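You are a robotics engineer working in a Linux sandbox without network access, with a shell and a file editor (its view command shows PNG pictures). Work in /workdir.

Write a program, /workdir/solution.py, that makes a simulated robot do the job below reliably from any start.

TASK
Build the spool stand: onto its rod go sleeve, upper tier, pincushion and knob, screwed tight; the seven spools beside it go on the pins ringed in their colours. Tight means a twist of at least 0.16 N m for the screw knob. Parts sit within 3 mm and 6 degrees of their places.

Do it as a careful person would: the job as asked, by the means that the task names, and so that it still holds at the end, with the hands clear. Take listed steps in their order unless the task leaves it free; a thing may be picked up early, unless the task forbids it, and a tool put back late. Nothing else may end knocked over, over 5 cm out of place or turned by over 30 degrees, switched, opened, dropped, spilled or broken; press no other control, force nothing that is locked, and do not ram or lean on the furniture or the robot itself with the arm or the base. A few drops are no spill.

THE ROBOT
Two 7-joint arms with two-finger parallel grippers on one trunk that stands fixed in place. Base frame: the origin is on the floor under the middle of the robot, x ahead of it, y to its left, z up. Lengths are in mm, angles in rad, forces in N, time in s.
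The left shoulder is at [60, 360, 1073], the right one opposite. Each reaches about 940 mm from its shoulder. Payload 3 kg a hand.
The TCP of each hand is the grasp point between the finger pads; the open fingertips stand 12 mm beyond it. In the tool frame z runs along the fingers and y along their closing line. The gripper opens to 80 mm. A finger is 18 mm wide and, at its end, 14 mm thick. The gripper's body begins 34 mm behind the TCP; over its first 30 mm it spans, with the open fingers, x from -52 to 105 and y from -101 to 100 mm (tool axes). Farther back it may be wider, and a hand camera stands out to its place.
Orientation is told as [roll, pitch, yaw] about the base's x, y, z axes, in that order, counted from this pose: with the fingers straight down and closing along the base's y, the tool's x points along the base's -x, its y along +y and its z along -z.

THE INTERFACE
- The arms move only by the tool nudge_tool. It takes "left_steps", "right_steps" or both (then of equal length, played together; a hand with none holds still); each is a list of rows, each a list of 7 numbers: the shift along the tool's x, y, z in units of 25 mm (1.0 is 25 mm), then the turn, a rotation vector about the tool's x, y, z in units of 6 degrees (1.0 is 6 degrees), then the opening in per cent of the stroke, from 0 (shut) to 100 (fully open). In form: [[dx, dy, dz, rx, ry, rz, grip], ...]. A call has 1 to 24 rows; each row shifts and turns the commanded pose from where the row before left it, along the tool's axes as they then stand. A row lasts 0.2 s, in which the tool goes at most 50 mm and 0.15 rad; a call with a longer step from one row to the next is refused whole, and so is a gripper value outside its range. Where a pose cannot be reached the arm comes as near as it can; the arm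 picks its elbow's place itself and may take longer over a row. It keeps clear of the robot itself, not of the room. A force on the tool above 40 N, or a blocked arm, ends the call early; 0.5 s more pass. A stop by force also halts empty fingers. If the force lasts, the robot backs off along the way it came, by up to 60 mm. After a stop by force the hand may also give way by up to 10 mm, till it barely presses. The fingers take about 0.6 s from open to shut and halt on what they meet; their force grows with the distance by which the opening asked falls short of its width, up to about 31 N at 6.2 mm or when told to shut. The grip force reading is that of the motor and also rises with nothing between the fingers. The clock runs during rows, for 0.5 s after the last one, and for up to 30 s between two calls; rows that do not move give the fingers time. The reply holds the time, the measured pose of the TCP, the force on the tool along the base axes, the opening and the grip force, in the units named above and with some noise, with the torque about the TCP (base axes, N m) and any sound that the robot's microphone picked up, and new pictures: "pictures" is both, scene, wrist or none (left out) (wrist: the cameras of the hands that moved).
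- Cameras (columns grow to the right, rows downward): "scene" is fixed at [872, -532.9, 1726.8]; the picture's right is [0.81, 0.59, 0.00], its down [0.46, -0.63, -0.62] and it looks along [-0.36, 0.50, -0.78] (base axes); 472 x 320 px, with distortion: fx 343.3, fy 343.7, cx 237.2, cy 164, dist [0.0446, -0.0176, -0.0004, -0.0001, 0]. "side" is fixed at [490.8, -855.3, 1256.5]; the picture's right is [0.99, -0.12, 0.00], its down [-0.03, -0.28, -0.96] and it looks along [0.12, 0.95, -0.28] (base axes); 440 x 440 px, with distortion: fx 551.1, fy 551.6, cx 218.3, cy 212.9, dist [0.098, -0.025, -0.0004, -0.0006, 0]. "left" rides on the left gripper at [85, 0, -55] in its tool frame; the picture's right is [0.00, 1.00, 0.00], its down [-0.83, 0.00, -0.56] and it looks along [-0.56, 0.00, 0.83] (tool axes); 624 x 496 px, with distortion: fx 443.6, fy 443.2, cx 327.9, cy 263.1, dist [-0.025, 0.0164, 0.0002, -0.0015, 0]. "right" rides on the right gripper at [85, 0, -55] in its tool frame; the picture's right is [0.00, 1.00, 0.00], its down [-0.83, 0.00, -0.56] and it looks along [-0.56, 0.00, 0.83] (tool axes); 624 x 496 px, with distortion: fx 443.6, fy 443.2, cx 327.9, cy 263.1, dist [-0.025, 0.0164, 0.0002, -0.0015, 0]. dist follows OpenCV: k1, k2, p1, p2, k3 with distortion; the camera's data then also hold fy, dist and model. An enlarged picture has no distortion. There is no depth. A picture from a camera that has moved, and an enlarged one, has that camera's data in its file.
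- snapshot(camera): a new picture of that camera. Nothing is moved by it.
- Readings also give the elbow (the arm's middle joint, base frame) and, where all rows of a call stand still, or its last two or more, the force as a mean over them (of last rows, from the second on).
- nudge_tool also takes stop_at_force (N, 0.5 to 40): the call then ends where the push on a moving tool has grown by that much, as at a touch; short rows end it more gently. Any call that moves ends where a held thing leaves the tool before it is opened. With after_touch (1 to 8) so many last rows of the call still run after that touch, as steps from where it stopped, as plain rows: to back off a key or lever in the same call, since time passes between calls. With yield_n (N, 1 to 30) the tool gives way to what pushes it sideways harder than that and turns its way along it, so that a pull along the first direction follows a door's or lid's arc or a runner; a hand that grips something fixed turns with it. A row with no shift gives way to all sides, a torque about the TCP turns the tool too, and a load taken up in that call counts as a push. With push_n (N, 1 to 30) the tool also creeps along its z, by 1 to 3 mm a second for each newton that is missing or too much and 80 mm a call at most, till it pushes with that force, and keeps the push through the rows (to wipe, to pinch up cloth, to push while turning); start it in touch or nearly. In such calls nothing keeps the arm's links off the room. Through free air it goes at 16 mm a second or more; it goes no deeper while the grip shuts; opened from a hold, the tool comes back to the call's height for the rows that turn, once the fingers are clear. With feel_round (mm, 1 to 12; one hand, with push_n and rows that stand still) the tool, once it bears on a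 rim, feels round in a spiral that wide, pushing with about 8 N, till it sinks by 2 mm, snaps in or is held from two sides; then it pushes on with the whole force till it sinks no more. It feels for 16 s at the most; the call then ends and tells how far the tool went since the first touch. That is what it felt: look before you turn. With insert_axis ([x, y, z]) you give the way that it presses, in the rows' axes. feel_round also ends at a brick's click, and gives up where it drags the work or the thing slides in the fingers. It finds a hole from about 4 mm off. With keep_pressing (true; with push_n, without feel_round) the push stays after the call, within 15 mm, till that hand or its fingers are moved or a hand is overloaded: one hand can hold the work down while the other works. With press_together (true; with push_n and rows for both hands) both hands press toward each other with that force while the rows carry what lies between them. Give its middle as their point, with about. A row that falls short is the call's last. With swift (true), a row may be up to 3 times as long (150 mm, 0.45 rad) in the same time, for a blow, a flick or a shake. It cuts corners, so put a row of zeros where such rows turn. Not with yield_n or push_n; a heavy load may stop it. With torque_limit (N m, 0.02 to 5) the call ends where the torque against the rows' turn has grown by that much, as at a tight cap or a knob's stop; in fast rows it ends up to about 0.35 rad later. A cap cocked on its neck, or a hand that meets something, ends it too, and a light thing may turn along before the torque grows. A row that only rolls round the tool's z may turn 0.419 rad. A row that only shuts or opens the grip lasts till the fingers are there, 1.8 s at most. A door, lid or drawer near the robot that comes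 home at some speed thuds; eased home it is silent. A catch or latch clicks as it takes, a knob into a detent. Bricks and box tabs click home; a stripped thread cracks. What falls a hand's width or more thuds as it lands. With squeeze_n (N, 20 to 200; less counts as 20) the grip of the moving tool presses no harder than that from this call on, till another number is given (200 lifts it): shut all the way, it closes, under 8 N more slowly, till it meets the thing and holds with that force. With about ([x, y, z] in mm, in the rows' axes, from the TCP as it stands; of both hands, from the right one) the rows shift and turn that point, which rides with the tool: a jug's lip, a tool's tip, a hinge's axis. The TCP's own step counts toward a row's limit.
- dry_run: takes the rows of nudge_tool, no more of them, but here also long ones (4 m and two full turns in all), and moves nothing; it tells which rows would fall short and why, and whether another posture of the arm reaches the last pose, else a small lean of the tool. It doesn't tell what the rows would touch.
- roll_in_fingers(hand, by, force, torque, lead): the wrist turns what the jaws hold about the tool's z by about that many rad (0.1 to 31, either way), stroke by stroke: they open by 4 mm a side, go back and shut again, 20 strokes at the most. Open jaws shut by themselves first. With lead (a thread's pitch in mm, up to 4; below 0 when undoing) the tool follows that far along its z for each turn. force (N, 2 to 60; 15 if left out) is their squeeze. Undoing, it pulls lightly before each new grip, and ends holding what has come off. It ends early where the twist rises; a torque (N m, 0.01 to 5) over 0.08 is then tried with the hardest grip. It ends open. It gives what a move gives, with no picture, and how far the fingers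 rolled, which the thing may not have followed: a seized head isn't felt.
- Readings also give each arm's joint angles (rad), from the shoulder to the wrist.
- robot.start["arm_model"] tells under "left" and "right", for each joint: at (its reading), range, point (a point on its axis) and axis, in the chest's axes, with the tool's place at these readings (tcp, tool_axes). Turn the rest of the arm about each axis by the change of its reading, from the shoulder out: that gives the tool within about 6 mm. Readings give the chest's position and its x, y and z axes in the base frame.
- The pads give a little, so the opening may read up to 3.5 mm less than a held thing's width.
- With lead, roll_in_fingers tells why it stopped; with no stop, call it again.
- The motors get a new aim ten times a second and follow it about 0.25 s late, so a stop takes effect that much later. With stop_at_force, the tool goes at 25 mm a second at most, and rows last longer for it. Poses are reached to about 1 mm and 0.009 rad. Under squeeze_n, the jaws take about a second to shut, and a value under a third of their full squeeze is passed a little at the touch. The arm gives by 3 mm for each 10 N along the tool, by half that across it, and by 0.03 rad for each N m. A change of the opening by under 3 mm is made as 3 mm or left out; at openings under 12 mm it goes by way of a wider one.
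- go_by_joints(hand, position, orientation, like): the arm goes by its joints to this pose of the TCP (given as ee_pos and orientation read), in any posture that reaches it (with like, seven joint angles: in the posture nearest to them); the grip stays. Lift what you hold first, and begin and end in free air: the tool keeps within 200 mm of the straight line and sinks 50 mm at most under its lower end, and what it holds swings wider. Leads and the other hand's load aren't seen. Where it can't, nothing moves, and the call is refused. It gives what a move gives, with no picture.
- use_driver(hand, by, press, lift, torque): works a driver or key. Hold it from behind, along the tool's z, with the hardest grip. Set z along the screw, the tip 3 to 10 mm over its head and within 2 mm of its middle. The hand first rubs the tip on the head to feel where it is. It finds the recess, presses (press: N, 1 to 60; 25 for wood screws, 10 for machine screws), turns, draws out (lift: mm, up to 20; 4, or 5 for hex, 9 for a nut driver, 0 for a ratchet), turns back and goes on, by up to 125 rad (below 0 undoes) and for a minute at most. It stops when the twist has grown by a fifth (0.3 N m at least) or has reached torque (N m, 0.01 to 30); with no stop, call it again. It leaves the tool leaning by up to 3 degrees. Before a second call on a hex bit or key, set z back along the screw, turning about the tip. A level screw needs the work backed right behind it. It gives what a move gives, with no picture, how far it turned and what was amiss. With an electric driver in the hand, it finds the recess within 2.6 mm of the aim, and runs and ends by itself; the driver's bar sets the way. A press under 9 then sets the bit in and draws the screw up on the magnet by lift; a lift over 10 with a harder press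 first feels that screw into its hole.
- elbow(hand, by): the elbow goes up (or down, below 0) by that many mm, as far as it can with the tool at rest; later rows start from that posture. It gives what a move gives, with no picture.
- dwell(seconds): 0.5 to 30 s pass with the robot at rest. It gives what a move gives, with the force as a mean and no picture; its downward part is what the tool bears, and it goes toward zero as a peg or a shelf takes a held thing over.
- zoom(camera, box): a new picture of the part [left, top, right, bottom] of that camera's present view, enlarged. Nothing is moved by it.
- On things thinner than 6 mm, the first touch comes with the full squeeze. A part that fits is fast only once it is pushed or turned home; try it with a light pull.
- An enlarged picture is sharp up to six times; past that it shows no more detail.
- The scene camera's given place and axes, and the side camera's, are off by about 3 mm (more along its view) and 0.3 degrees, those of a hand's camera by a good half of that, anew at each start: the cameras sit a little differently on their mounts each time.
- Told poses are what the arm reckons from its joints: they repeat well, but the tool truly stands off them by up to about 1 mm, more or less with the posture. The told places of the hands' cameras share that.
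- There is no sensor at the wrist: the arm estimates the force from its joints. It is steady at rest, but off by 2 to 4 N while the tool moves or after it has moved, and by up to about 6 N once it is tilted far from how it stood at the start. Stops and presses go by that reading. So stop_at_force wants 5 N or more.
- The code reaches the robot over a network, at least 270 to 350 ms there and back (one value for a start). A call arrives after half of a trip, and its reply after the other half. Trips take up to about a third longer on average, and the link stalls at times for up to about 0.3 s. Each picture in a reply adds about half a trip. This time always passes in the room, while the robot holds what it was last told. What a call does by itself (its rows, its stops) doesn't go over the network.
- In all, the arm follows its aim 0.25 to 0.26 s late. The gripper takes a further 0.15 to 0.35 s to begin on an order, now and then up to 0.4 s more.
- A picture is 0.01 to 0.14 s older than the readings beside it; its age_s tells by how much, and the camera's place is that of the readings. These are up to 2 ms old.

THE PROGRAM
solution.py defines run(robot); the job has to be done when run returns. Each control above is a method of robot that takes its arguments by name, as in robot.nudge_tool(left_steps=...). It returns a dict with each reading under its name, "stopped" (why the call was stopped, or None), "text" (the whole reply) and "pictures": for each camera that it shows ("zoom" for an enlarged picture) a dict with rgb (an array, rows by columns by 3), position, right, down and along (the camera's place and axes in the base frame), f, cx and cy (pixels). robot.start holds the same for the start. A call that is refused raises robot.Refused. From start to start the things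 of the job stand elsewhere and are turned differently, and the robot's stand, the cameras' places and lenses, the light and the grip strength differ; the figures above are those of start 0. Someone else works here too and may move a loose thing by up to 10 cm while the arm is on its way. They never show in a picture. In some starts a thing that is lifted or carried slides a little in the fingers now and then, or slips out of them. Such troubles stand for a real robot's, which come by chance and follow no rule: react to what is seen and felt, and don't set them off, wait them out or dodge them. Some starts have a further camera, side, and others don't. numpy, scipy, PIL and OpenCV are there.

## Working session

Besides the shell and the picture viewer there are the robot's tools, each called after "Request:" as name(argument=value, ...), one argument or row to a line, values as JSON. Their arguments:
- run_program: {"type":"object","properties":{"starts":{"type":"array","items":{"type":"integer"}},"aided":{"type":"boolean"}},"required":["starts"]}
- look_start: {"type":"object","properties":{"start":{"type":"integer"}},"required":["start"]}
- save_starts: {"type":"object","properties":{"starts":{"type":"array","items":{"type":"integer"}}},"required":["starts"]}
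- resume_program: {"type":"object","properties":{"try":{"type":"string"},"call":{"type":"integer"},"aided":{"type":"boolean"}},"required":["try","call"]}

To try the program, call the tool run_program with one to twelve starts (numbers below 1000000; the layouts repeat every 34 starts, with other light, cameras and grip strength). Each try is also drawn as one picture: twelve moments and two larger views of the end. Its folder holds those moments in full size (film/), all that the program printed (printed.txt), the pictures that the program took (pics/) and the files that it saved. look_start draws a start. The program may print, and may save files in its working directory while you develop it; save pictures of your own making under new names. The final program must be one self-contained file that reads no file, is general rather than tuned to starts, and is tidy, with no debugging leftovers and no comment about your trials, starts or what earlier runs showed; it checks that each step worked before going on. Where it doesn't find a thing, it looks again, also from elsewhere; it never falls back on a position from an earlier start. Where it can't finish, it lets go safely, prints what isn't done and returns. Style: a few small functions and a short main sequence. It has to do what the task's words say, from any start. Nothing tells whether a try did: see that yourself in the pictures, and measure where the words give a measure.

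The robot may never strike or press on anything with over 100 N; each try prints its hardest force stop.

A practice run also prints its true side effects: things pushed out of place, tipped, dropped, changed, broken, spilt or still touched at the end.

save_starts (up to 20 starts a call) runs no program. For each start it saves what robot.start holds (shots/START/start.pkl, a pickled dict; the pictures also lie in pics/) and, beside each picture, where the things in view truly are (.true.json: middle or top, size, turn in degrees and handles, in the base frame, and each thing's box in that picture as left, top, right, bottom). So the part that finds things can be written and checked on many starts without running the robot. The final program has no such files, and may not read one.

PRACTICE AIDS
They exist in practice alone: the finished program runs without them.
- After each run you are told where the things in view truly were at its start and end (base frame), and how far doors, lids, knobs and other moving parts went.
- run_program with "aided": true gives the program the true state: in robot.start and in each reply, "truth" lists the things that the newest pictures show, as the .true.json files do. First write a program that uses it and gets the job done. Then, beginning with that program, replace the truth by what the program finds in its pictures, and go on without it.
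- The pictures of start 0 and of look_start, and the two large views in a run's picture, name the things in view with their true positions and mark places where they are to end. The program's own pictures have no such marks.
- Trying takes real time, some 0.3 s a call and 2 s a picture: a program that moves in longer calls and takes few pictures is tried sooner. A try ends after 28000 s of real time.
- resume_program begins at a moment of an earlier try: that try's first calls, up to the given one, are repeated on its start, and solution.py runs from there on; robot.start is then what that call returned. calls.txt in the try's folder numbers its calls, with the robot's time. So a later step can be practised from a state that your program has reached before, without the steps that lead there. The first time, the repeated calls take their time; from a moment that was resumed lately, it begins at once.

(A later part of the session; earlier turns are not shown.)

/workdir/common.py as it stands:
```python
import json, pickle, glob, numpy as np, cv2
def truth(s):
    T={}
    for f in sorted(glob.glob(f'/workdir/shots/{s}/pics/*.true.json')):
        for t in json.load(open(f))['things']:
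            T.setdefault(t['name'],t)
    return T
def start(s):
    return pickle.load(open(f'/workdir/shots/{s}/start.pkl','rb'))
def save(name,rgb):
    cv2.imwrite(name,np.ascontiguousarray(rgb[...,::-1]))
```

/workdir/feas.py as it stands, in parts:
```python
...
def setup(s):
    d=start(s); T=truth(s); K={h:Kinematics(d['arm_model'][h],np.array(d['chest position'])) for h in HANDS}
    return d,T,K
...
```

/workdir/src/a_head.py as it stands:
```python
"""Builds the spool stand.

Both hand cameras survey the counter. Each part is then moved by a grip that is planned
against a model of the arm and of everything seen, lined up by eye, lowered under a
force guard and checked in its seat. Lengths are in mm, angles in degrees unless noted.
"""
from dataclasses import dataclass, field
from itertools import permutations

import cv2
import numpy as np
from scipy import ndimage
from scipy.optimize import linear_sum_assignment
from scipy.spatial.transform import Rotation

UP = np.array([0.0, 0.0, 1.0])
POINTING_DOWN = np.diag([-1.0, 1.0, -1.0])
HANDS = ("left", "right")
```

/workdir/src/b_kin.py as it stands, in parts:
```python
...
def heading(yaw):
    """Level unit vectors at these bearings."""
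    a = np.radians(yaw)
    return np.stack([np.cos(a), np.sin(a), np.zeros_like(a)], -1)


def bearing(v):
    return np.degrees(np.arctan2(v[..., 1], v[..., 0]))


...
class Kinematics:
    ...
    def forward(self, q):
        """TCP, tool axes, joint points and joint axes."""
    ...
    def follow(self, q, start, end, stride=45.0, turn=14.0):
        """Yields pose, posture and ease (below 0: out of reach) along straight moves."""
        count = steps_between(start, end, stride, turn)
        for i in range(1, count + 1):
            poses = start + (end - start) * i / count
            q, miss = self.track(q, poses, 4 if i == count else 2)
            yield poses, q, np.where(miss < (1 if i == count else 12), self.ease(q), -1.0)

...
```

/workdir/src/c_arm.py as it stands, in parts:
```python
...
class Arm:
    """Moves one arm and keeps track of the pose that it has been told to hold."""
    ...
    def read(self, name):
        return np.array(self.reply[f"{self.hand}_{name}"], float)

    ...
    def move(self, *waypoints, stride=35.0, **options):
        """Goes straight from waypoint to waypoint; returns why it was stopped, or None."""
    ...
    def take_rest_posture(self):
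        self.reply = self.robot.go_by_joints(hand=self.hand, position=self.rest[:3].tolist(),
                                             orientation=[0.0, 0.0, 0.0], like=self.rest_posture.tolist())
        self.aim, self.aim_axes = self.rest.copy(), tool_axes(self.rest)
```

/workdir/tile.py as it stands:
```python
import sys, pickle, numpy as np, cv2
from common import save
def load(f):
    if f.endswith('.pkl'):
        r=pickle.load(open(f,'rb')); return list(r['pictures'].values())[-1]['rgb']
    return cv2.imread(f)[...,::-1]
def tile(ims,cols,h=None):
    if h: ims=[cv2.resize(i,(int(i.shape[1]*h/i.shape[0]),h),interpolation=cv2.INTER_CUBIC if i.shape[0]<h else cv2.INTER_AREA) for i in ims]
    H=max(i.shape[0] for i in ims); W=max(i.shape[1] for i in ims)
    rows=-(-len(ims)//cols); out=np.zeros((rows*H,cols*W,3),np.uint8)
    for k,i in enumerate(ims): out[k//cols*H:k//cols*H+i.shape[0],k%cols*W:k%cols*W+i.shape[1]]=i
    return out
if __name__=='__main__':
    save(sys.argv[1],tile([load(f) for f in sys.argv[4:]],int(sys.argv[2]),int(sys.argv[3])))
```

View /workdir/v/s0.png

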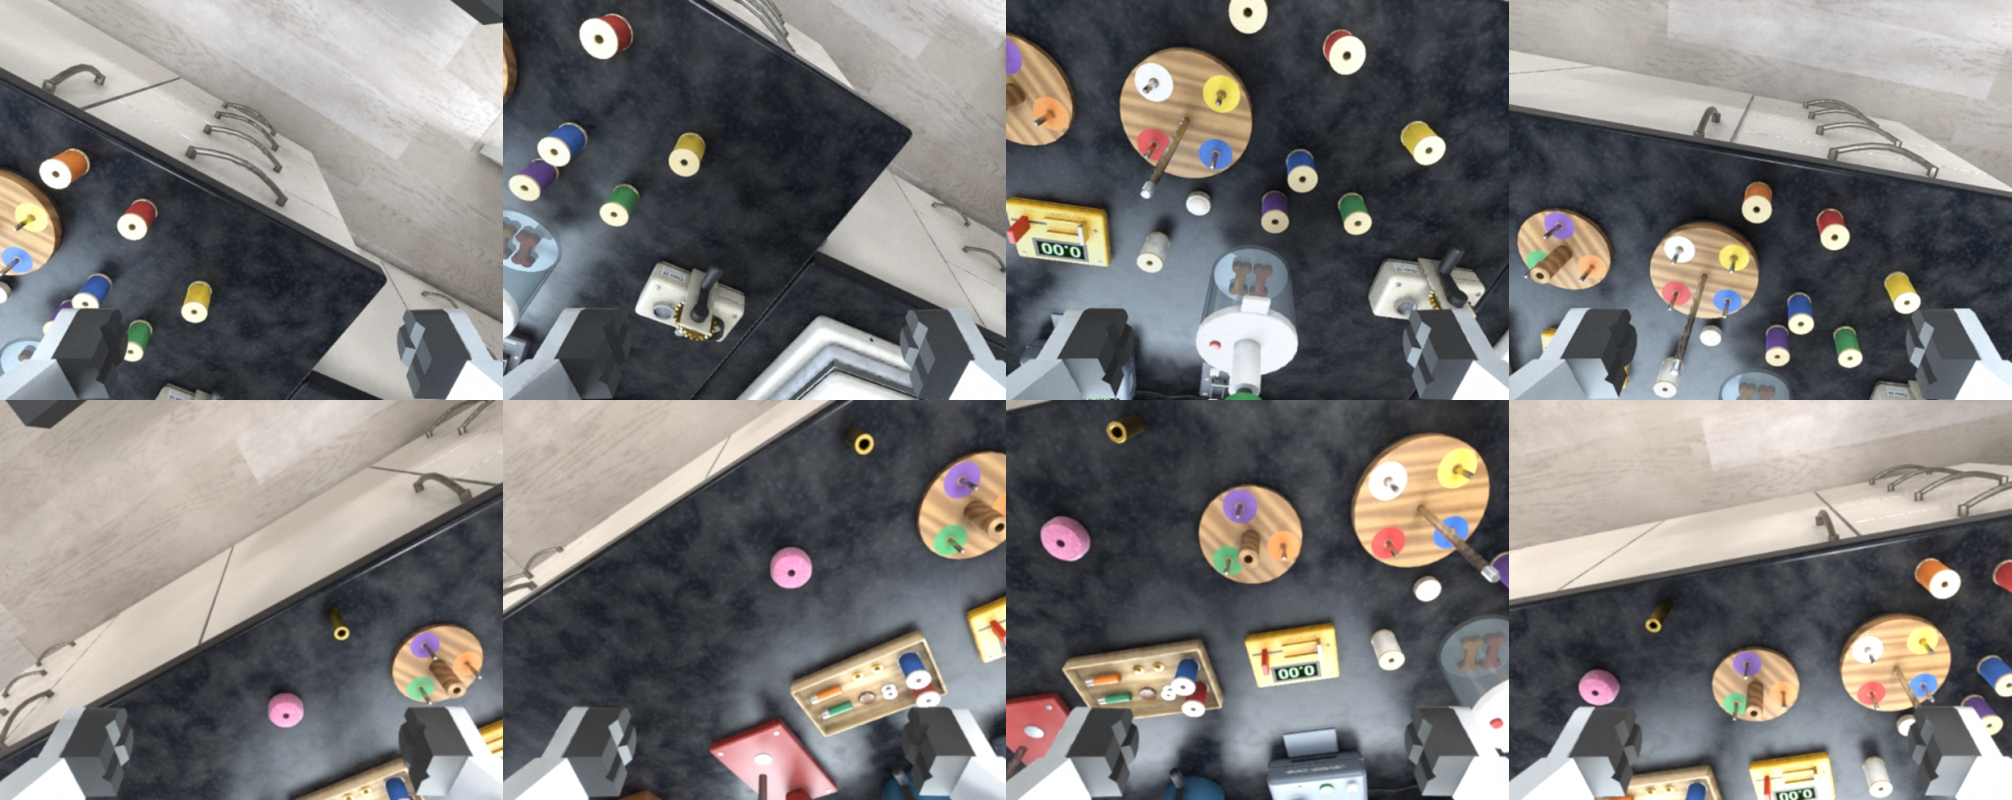

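View /workdir/start0/pics/000_scene.png

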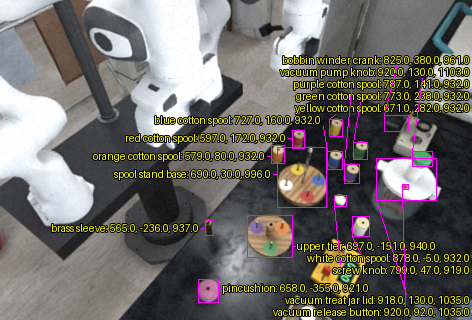

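```bash
cd /workdir; cat > sv.py <<'E'
import pickle,sys
from tile import tile
from common import save
ims=[]
for s in sys.argv[2:]:
    st,out=pickle.load(open(s+'/survey.pkl','rb'))
    ims+=[p['rgb'] for h,r,p in out]
save(sys.argv[1],tile(ims,4,390))
E
python sv.py v/a.png runs/009_start21 runs/009_start9; python sv.py v/b.png runs/009_start20 runs/009_start30
```

```text
(no output)
```

View /workdir/v/a.png

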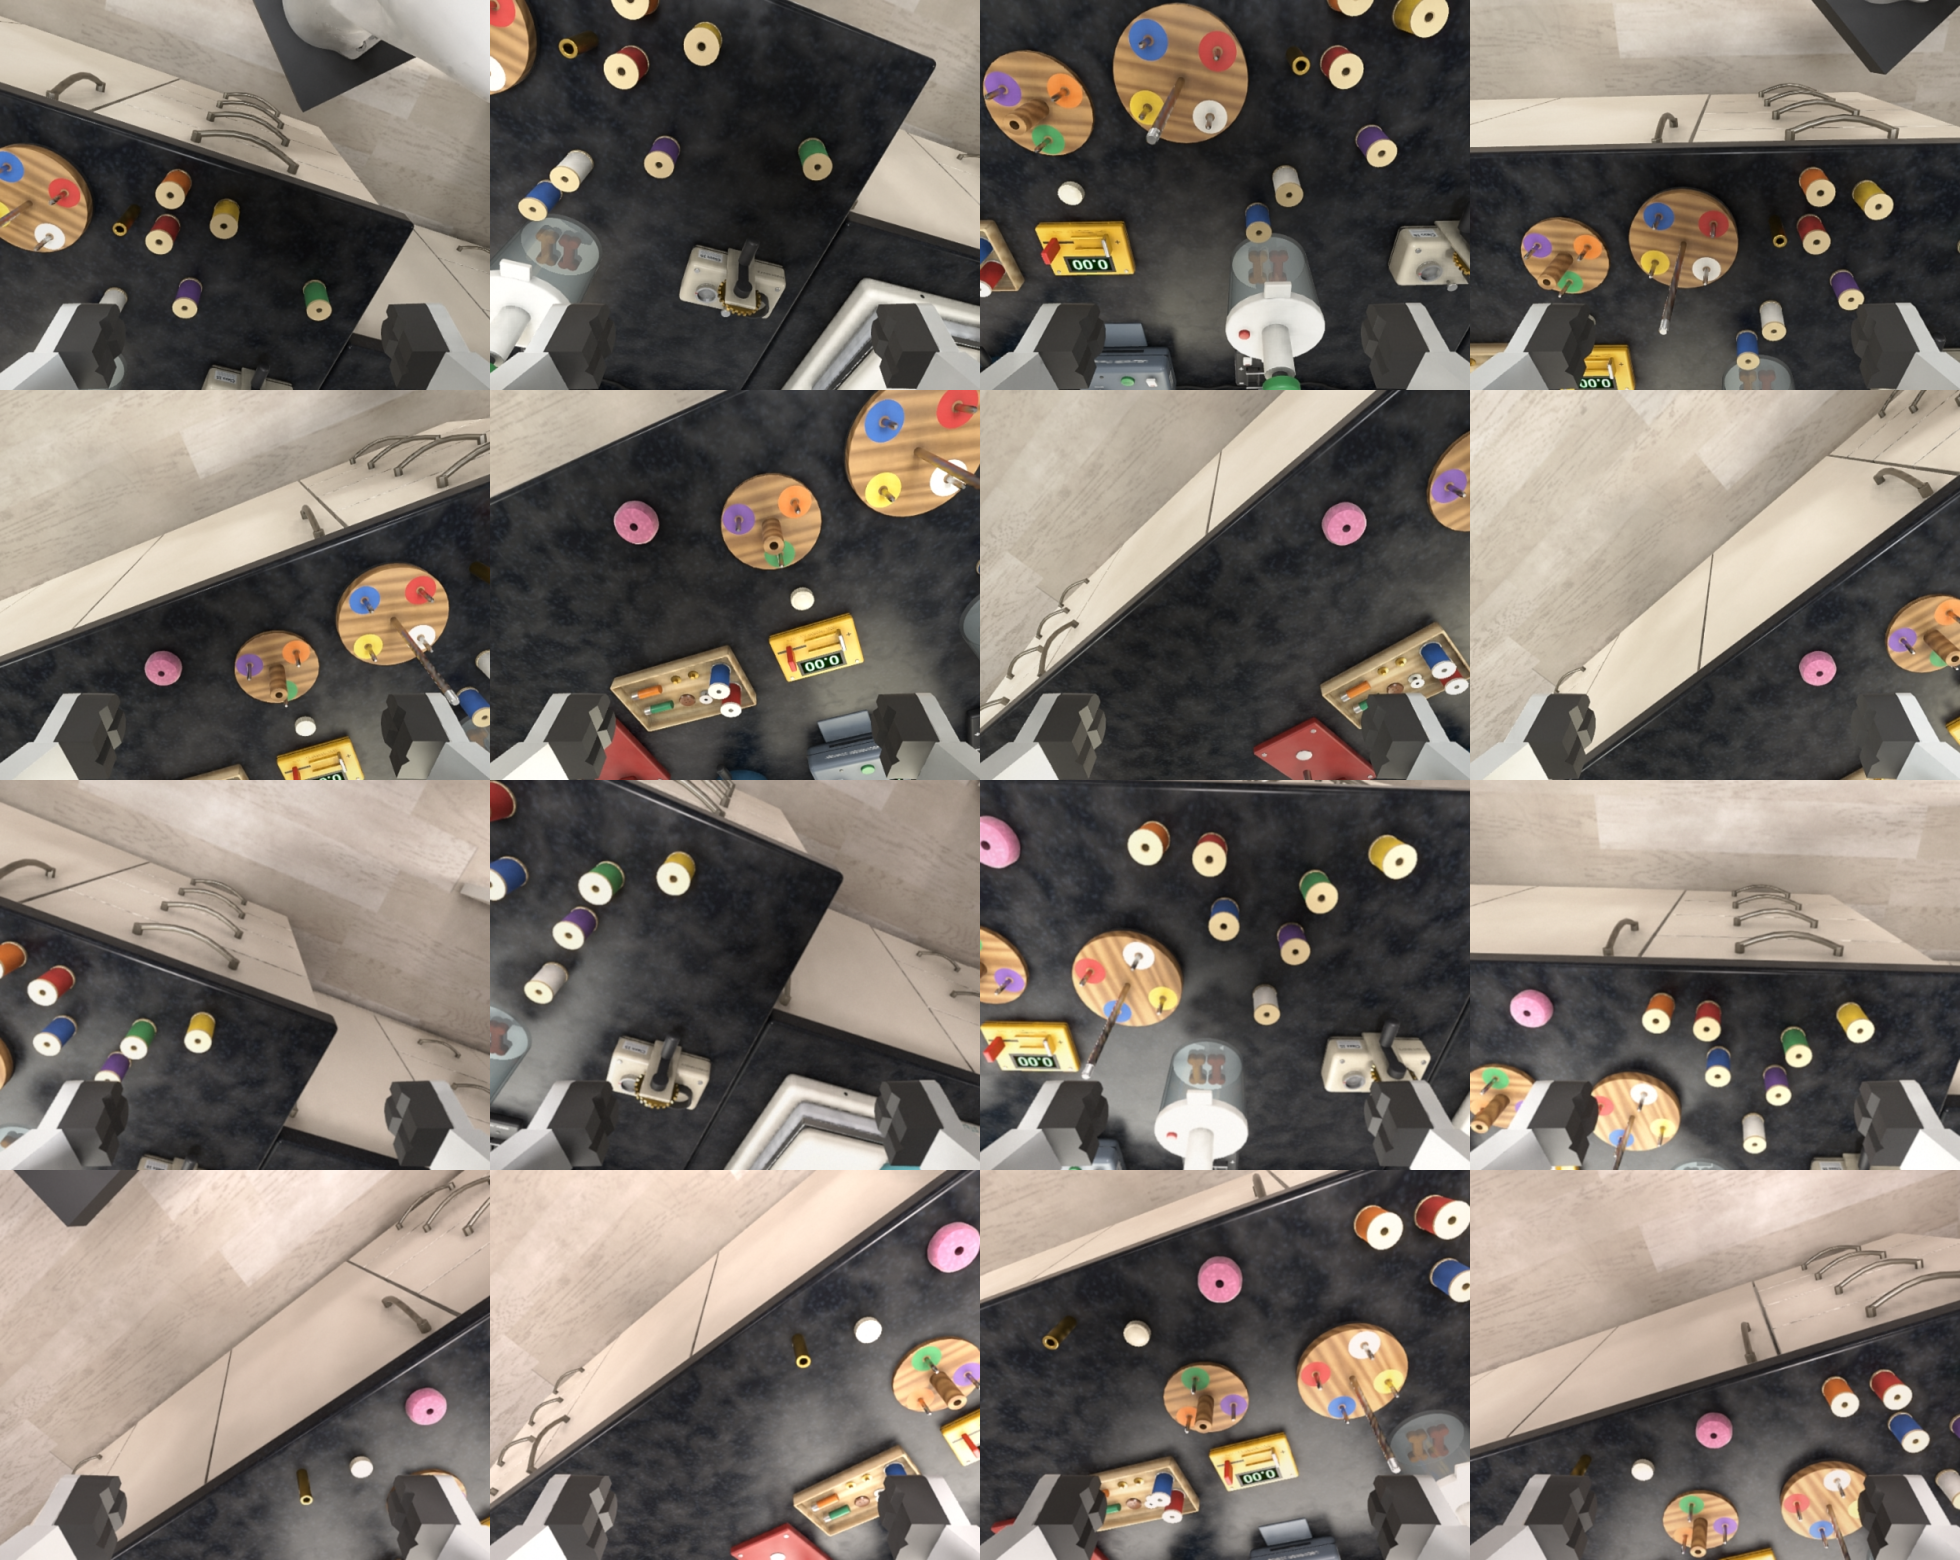

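View /workdir/v/b.png

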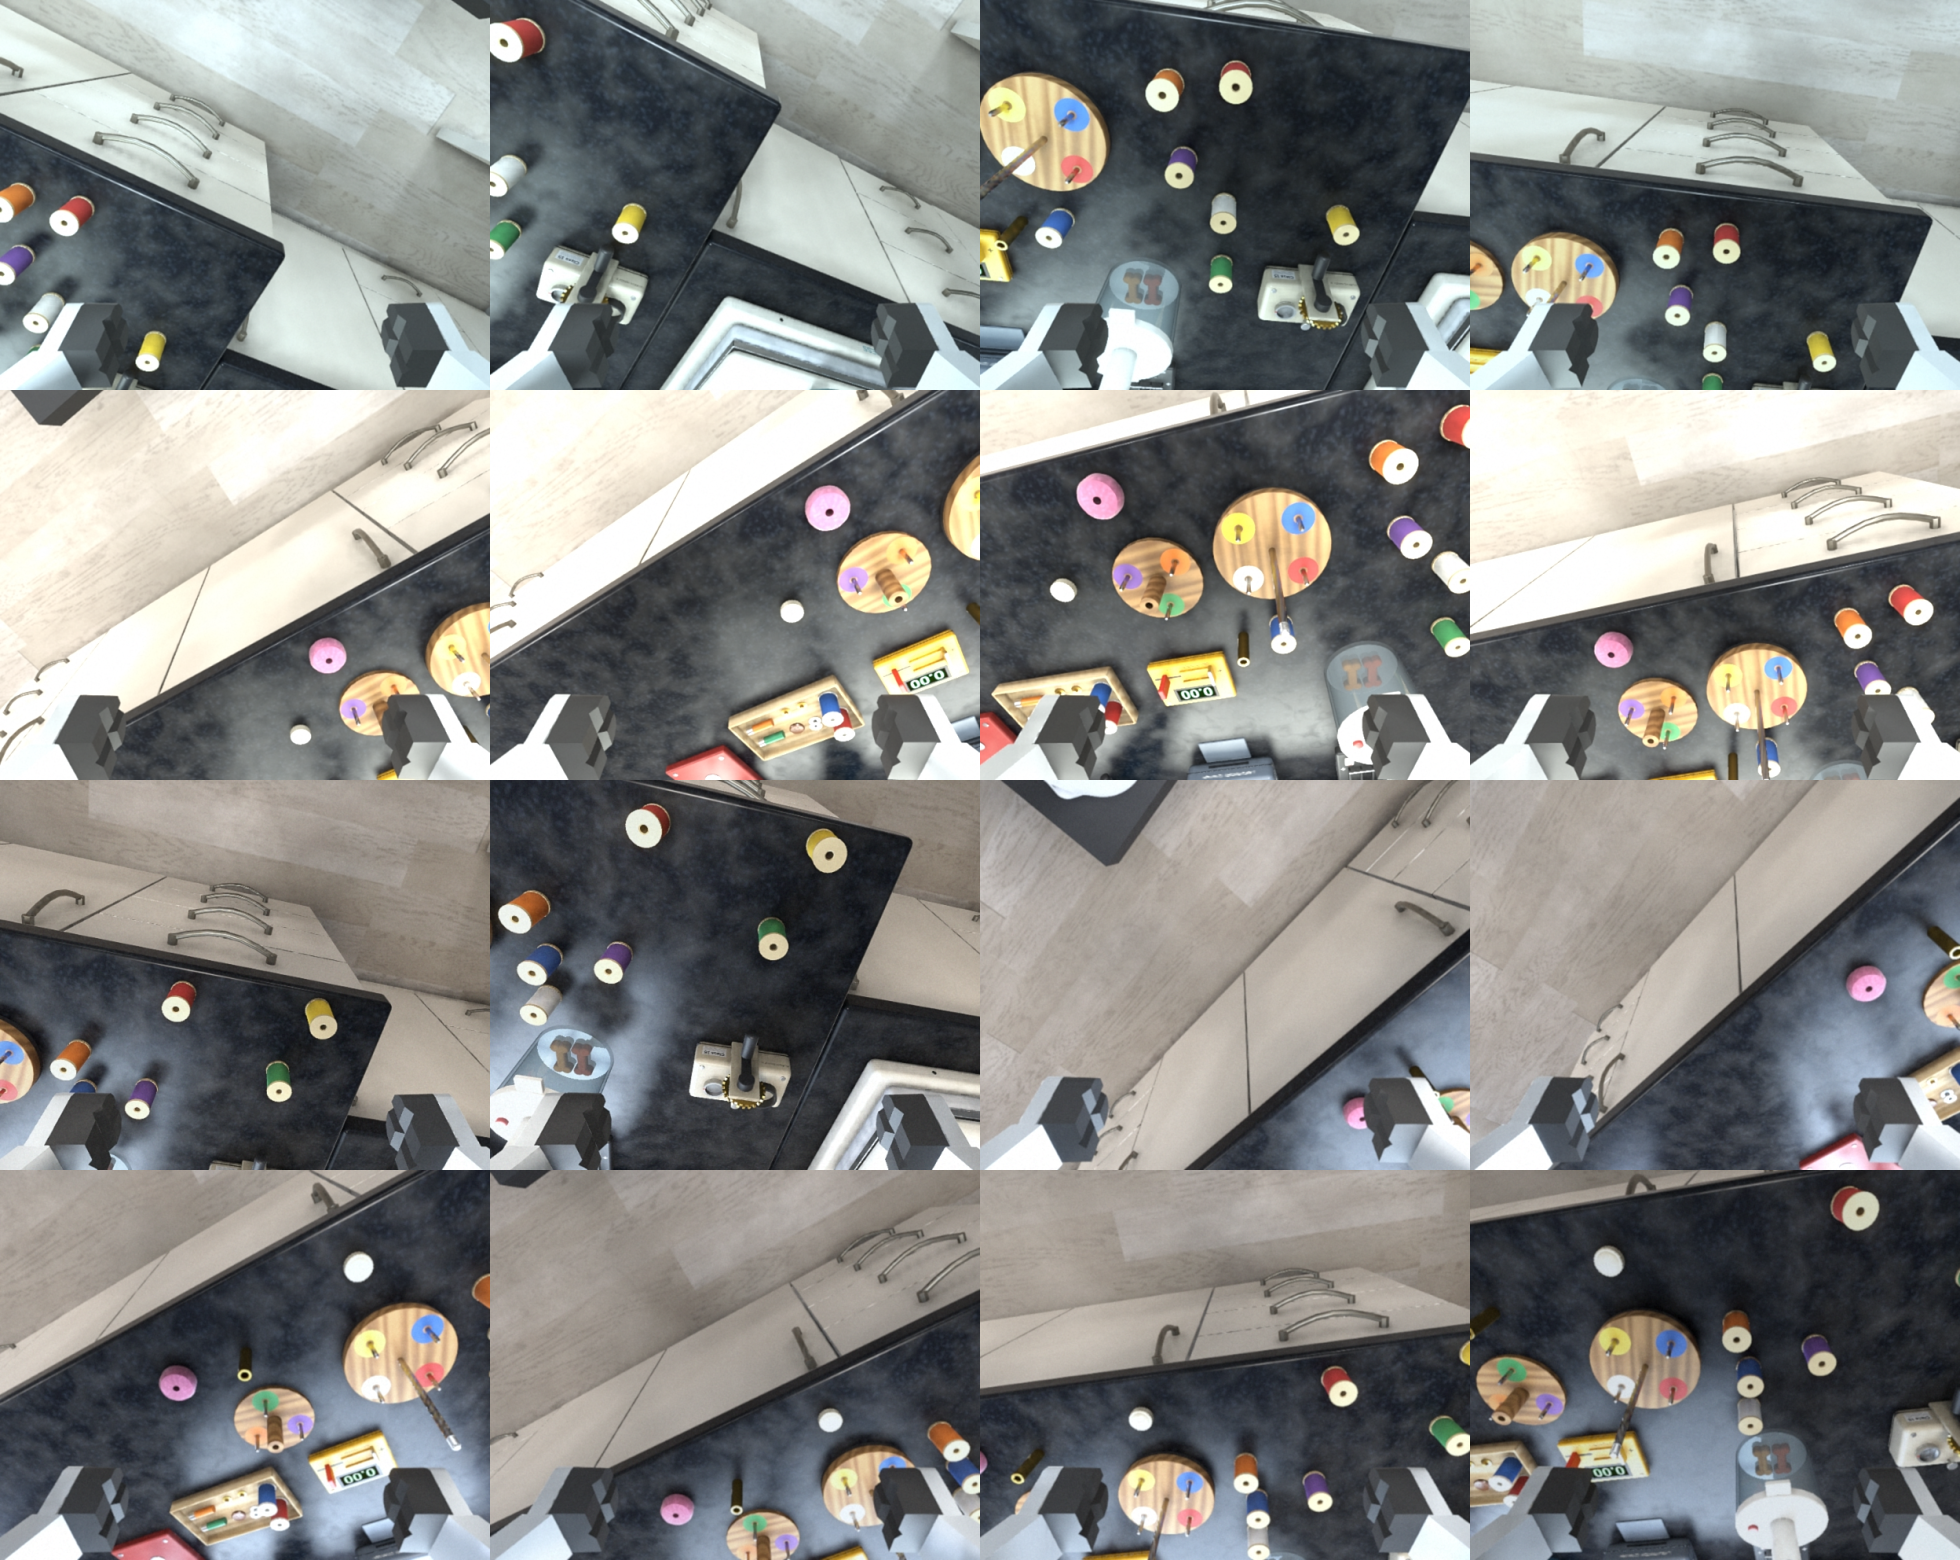

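```bash
cd /workdir; ls v | head -80; python - <<'E'
from common import *
import collections
names=collections.Counter()
for s in range(34):
    T=truth(s)
    for n in T: names[n]+=1
print(names)
for s in (0,9,21):
    T=truth(s)
    for n,t in T.items():
        if 'spool' in n or n in('brass sleeve','upper tier','pincushion','screw knob'): continue
        print(s,n,{k:v for k,v in t.items() if k not in('name','box')})
E
```

```text
a.png
b.png
m1.png
m2.png
s0.png
Counter({'spool stand base': 34, 'brass sleeve': 34, 'upper tier': 34, 'pincushion': 34, 'red cotton spool': 34, 'blue cotton spool': 34, 'yellow cotton spool': 34, 'white cotton spool': 34, 'green cotton spool': 34, 'orange cotton spool': 34, 'purple cotton spool': 34, 'screw knob': 34, 'bobbin winder crank': 20, 'tester contact': 18, 'vacuum pump knob': 14, 'thread reel': 14, 'winder bobbin cup': 11, 'cell tester': 11, 'vacuum treat jar lid': 9, 'press stud': 8, 'vacuum release button': 2, 'vacuum treat jar': 1, 'stud press lever': 1})
0 vacuum pump knob {'centre': [920.0, 130.0, 1103.0], 'handles': [[920.0, 130.0, 1105.0]], 'moves': 'slides', 'axis': [0.0, 0.0, 1.0], 'now': -0.0, 'shut_open': [0.0, 42.0]}
0 bobbin winder crank {'centre': [825.0, 380.0, 961.0], 'handles': [[811.0, 380.0, 945.0]], 'moves': 'turns', 'axis': [1.0, 0.0, 0.0], 'pivot': [845.0, 380.0, 990.0], 'now': 0.0, 'shut_open': [0.0, 360.0]}
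0 vacuum treat jar lid {'centre': [918.0, 130.0, 1035.0], 'handles': [[848.0, 130.0, 1026.0]], 'moves': 'turns', 'axis': [0.0, 1.0, 0.0], 'pivot': [986.0, 130.0, 1026.0], 'now': -0.0, 'shut_open': [0.0, 100.0]}
0 vacuum release button {'centre': [920.0, 92.0, 1035.0], 'handles': [[920.0, 92.0, 1037.0]], 'moves': 'slides', 'axis': [0.0, 0.0, -1.0], 'now': -0.0, 'shut_open': [0.0, 3.0]}
21 vacuum pump knob {'centre': [629.0, 672.0, 1103.0], 'handles': [[629.0, 672.0, 1105.0]], 'moves': 'slides', 'axis': [0.0, 0.0, 1.0], 'now': -0.0, 'shut_open': [0.0, 42.0]}
21 vacuum treat jar lid {'centre': [628.0, 671.0, 1035.0], 'handles': [[578.0, 621.0, 1026.0]], 'moves': 'turns', 'axis': [-0.71, 0.71, 0.0], 'pivot': [676.0, 719.0, 1026.0], 'now': -0.0, 'shut_open': [0.0, 100.0]}
21 vacuum release button {'centre': [656.0, 645.0, 1035.0], 'handles': [[656.0, 645.0, 1037.0]], 'moves': 'slides', 'axis': [0.0, 0.0, -1.0], 'now': -0.0, 'shut_open': [0.0, 3.0]}
21 vacuum treat jar {'centre': [634.0, 677.0, 969.0], 'size': [120.0, 130.0, 118.0], 'yaw': -45.0, 'tilt': 0, 'foot_top_z': [910.0, 1028.0]}
```

```bash
cd /workdir; cat > e1.py <<'E'
import pickle
def run(robot):
    arms={h:Arm(robot,h) for h in HANDS}
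    mid=bearing(sum(a.aim[:3] for a in arms.values()))
    out=[]
    for a in arms.values():
        a.move([*a.aim[:2],max(a.aim[2],1230),0,0],a.rest); a.take_rest_posture()
    for a in arms.values():
        sg=1 if a.hand=='left' else -1
        for k in list(range(-4,5))[::-sg]:
            b=mid+9*k
            if (b>0)!=(a.hand=='left'): continue
            p=np.array([*(heading(b)*(680 if k%2 else 570))[:2],1260,b-180*sg,-50])
            a.move(p,stride=45,pictures='wrist'); r=a.reply
            out.append((a.hand,{k:v for k,v in r.items() if k!='pictures'},r['pictures'][a.hand]))
        a.move(a.rest,stride=45); a.take_rest_posture()
    pickle.dump((robot.start,out),open('survey.pkl','wb'))
E
cat src/a_head.py src/b_kin.py src/c_arm.py e1.py > solution.py
python - <<'E'
exec(open('feas.py').read().split("if __name__")[0])
for s in range(34):
    d,T,K=setup(s); mid=bearing(np.array(d['left_ee_pos'])+d['right_ee_pos'])
    bs=[bearing(np.array(t['centre'])) for n,t in T.items() if 'spool' in n or n in('brass sleeve','upper tier','pincushion','screw knob')]
    worst=9
    for h,sg in (('left',1),('right',-1)):
        q=np.array([[0,-0.45,0,2,0,1.59,0]],float); a=np.array([[*K[h].forward(q)[0][0],0,0]])
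        for k in list(range(-4,5))[::-sg]:
            b=mid+9*k
            if (b>0)!=(h=='left'): continue
            p=np.array([[*(heading(b)*(680 if k%2 else 570))[:2],1260,b-180*sg,-50]])
            for _,q,e in K[h].follow(q,a,p): worst=min(worst,e[0])
            a=p
    print(s,'mid %.0f  parts %.0f..%.0f ease %.2f'%(mid,min(bs),max(bs),worst),end=' | ')
E
```

```text
0 mid -0  parts -28..23 ease 0.44 | 1 mid -5  parts -31..18 ease 0.39 | 2 mid -6  parts -32..26 ease 0.38 | 3 mid -6  parts -30..19 ease 0.38 | 4 mid -0  parts -28..28 ease 0.44 | 5 mid -1  parts -20..22 ease 0.43 | 6 mid -7  parts -34..10 ease 0.37 | 7 mid 11  parts -21..34 ease 0.32 | 8 mid 3  parts -26..19 ease 0.41 | 9 mid -8  parts -34..15 ease 0.35 | 10 mid 4  parts -22..27 ease 0.40 | 11 mid -1  parts -27..23 ease 0.43 | 12 mid 0  parts -18..23 ease 0.44 | 13 mid -8  parts -33..15 ease 0.35 | 14 mid 5  parts -24..26 ease 0.39 | 15 mid 1  parts -32..17 ease 0.43 | 16 mid 4  parts -27..24 ease 0.40 | 17 mid -7  parts -33..23 ease 0.37 | 18 mid -3  parts -27..23 ease 0.41 | 19 mid 4  parts -22..20 ease 0.40 | 20 mid -3  parts -28..17 ease 0.41 | 21 mid 34  parts 14..70 ease 0.00 | 22 mid -5  parts -29..17 ease 0.38 | 23 mid 5  parts -21..31 ease 0.39 | 24 mid 5  parts -26..28 ease 0.39 | 25 mid 1  parts -26..24 ease 0.43 | 26 mid -3  parts -22..26 ease 0.41 | 27 mid -5  parts -31..13 ease 0.39 | 28 mid -11  parts -31..12 ease 0.33 | 29 mid 5  parts -18..22 ease 0.39 | 30 mid -18  parts -36..19 ease 0.27 | 31 mid -6  parts -31..20 ease 0.38 | 32 mid -4  parts -20..26 ease 0.40 | 33 mid 4  parts -24..28 ease 0.40 | 
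```

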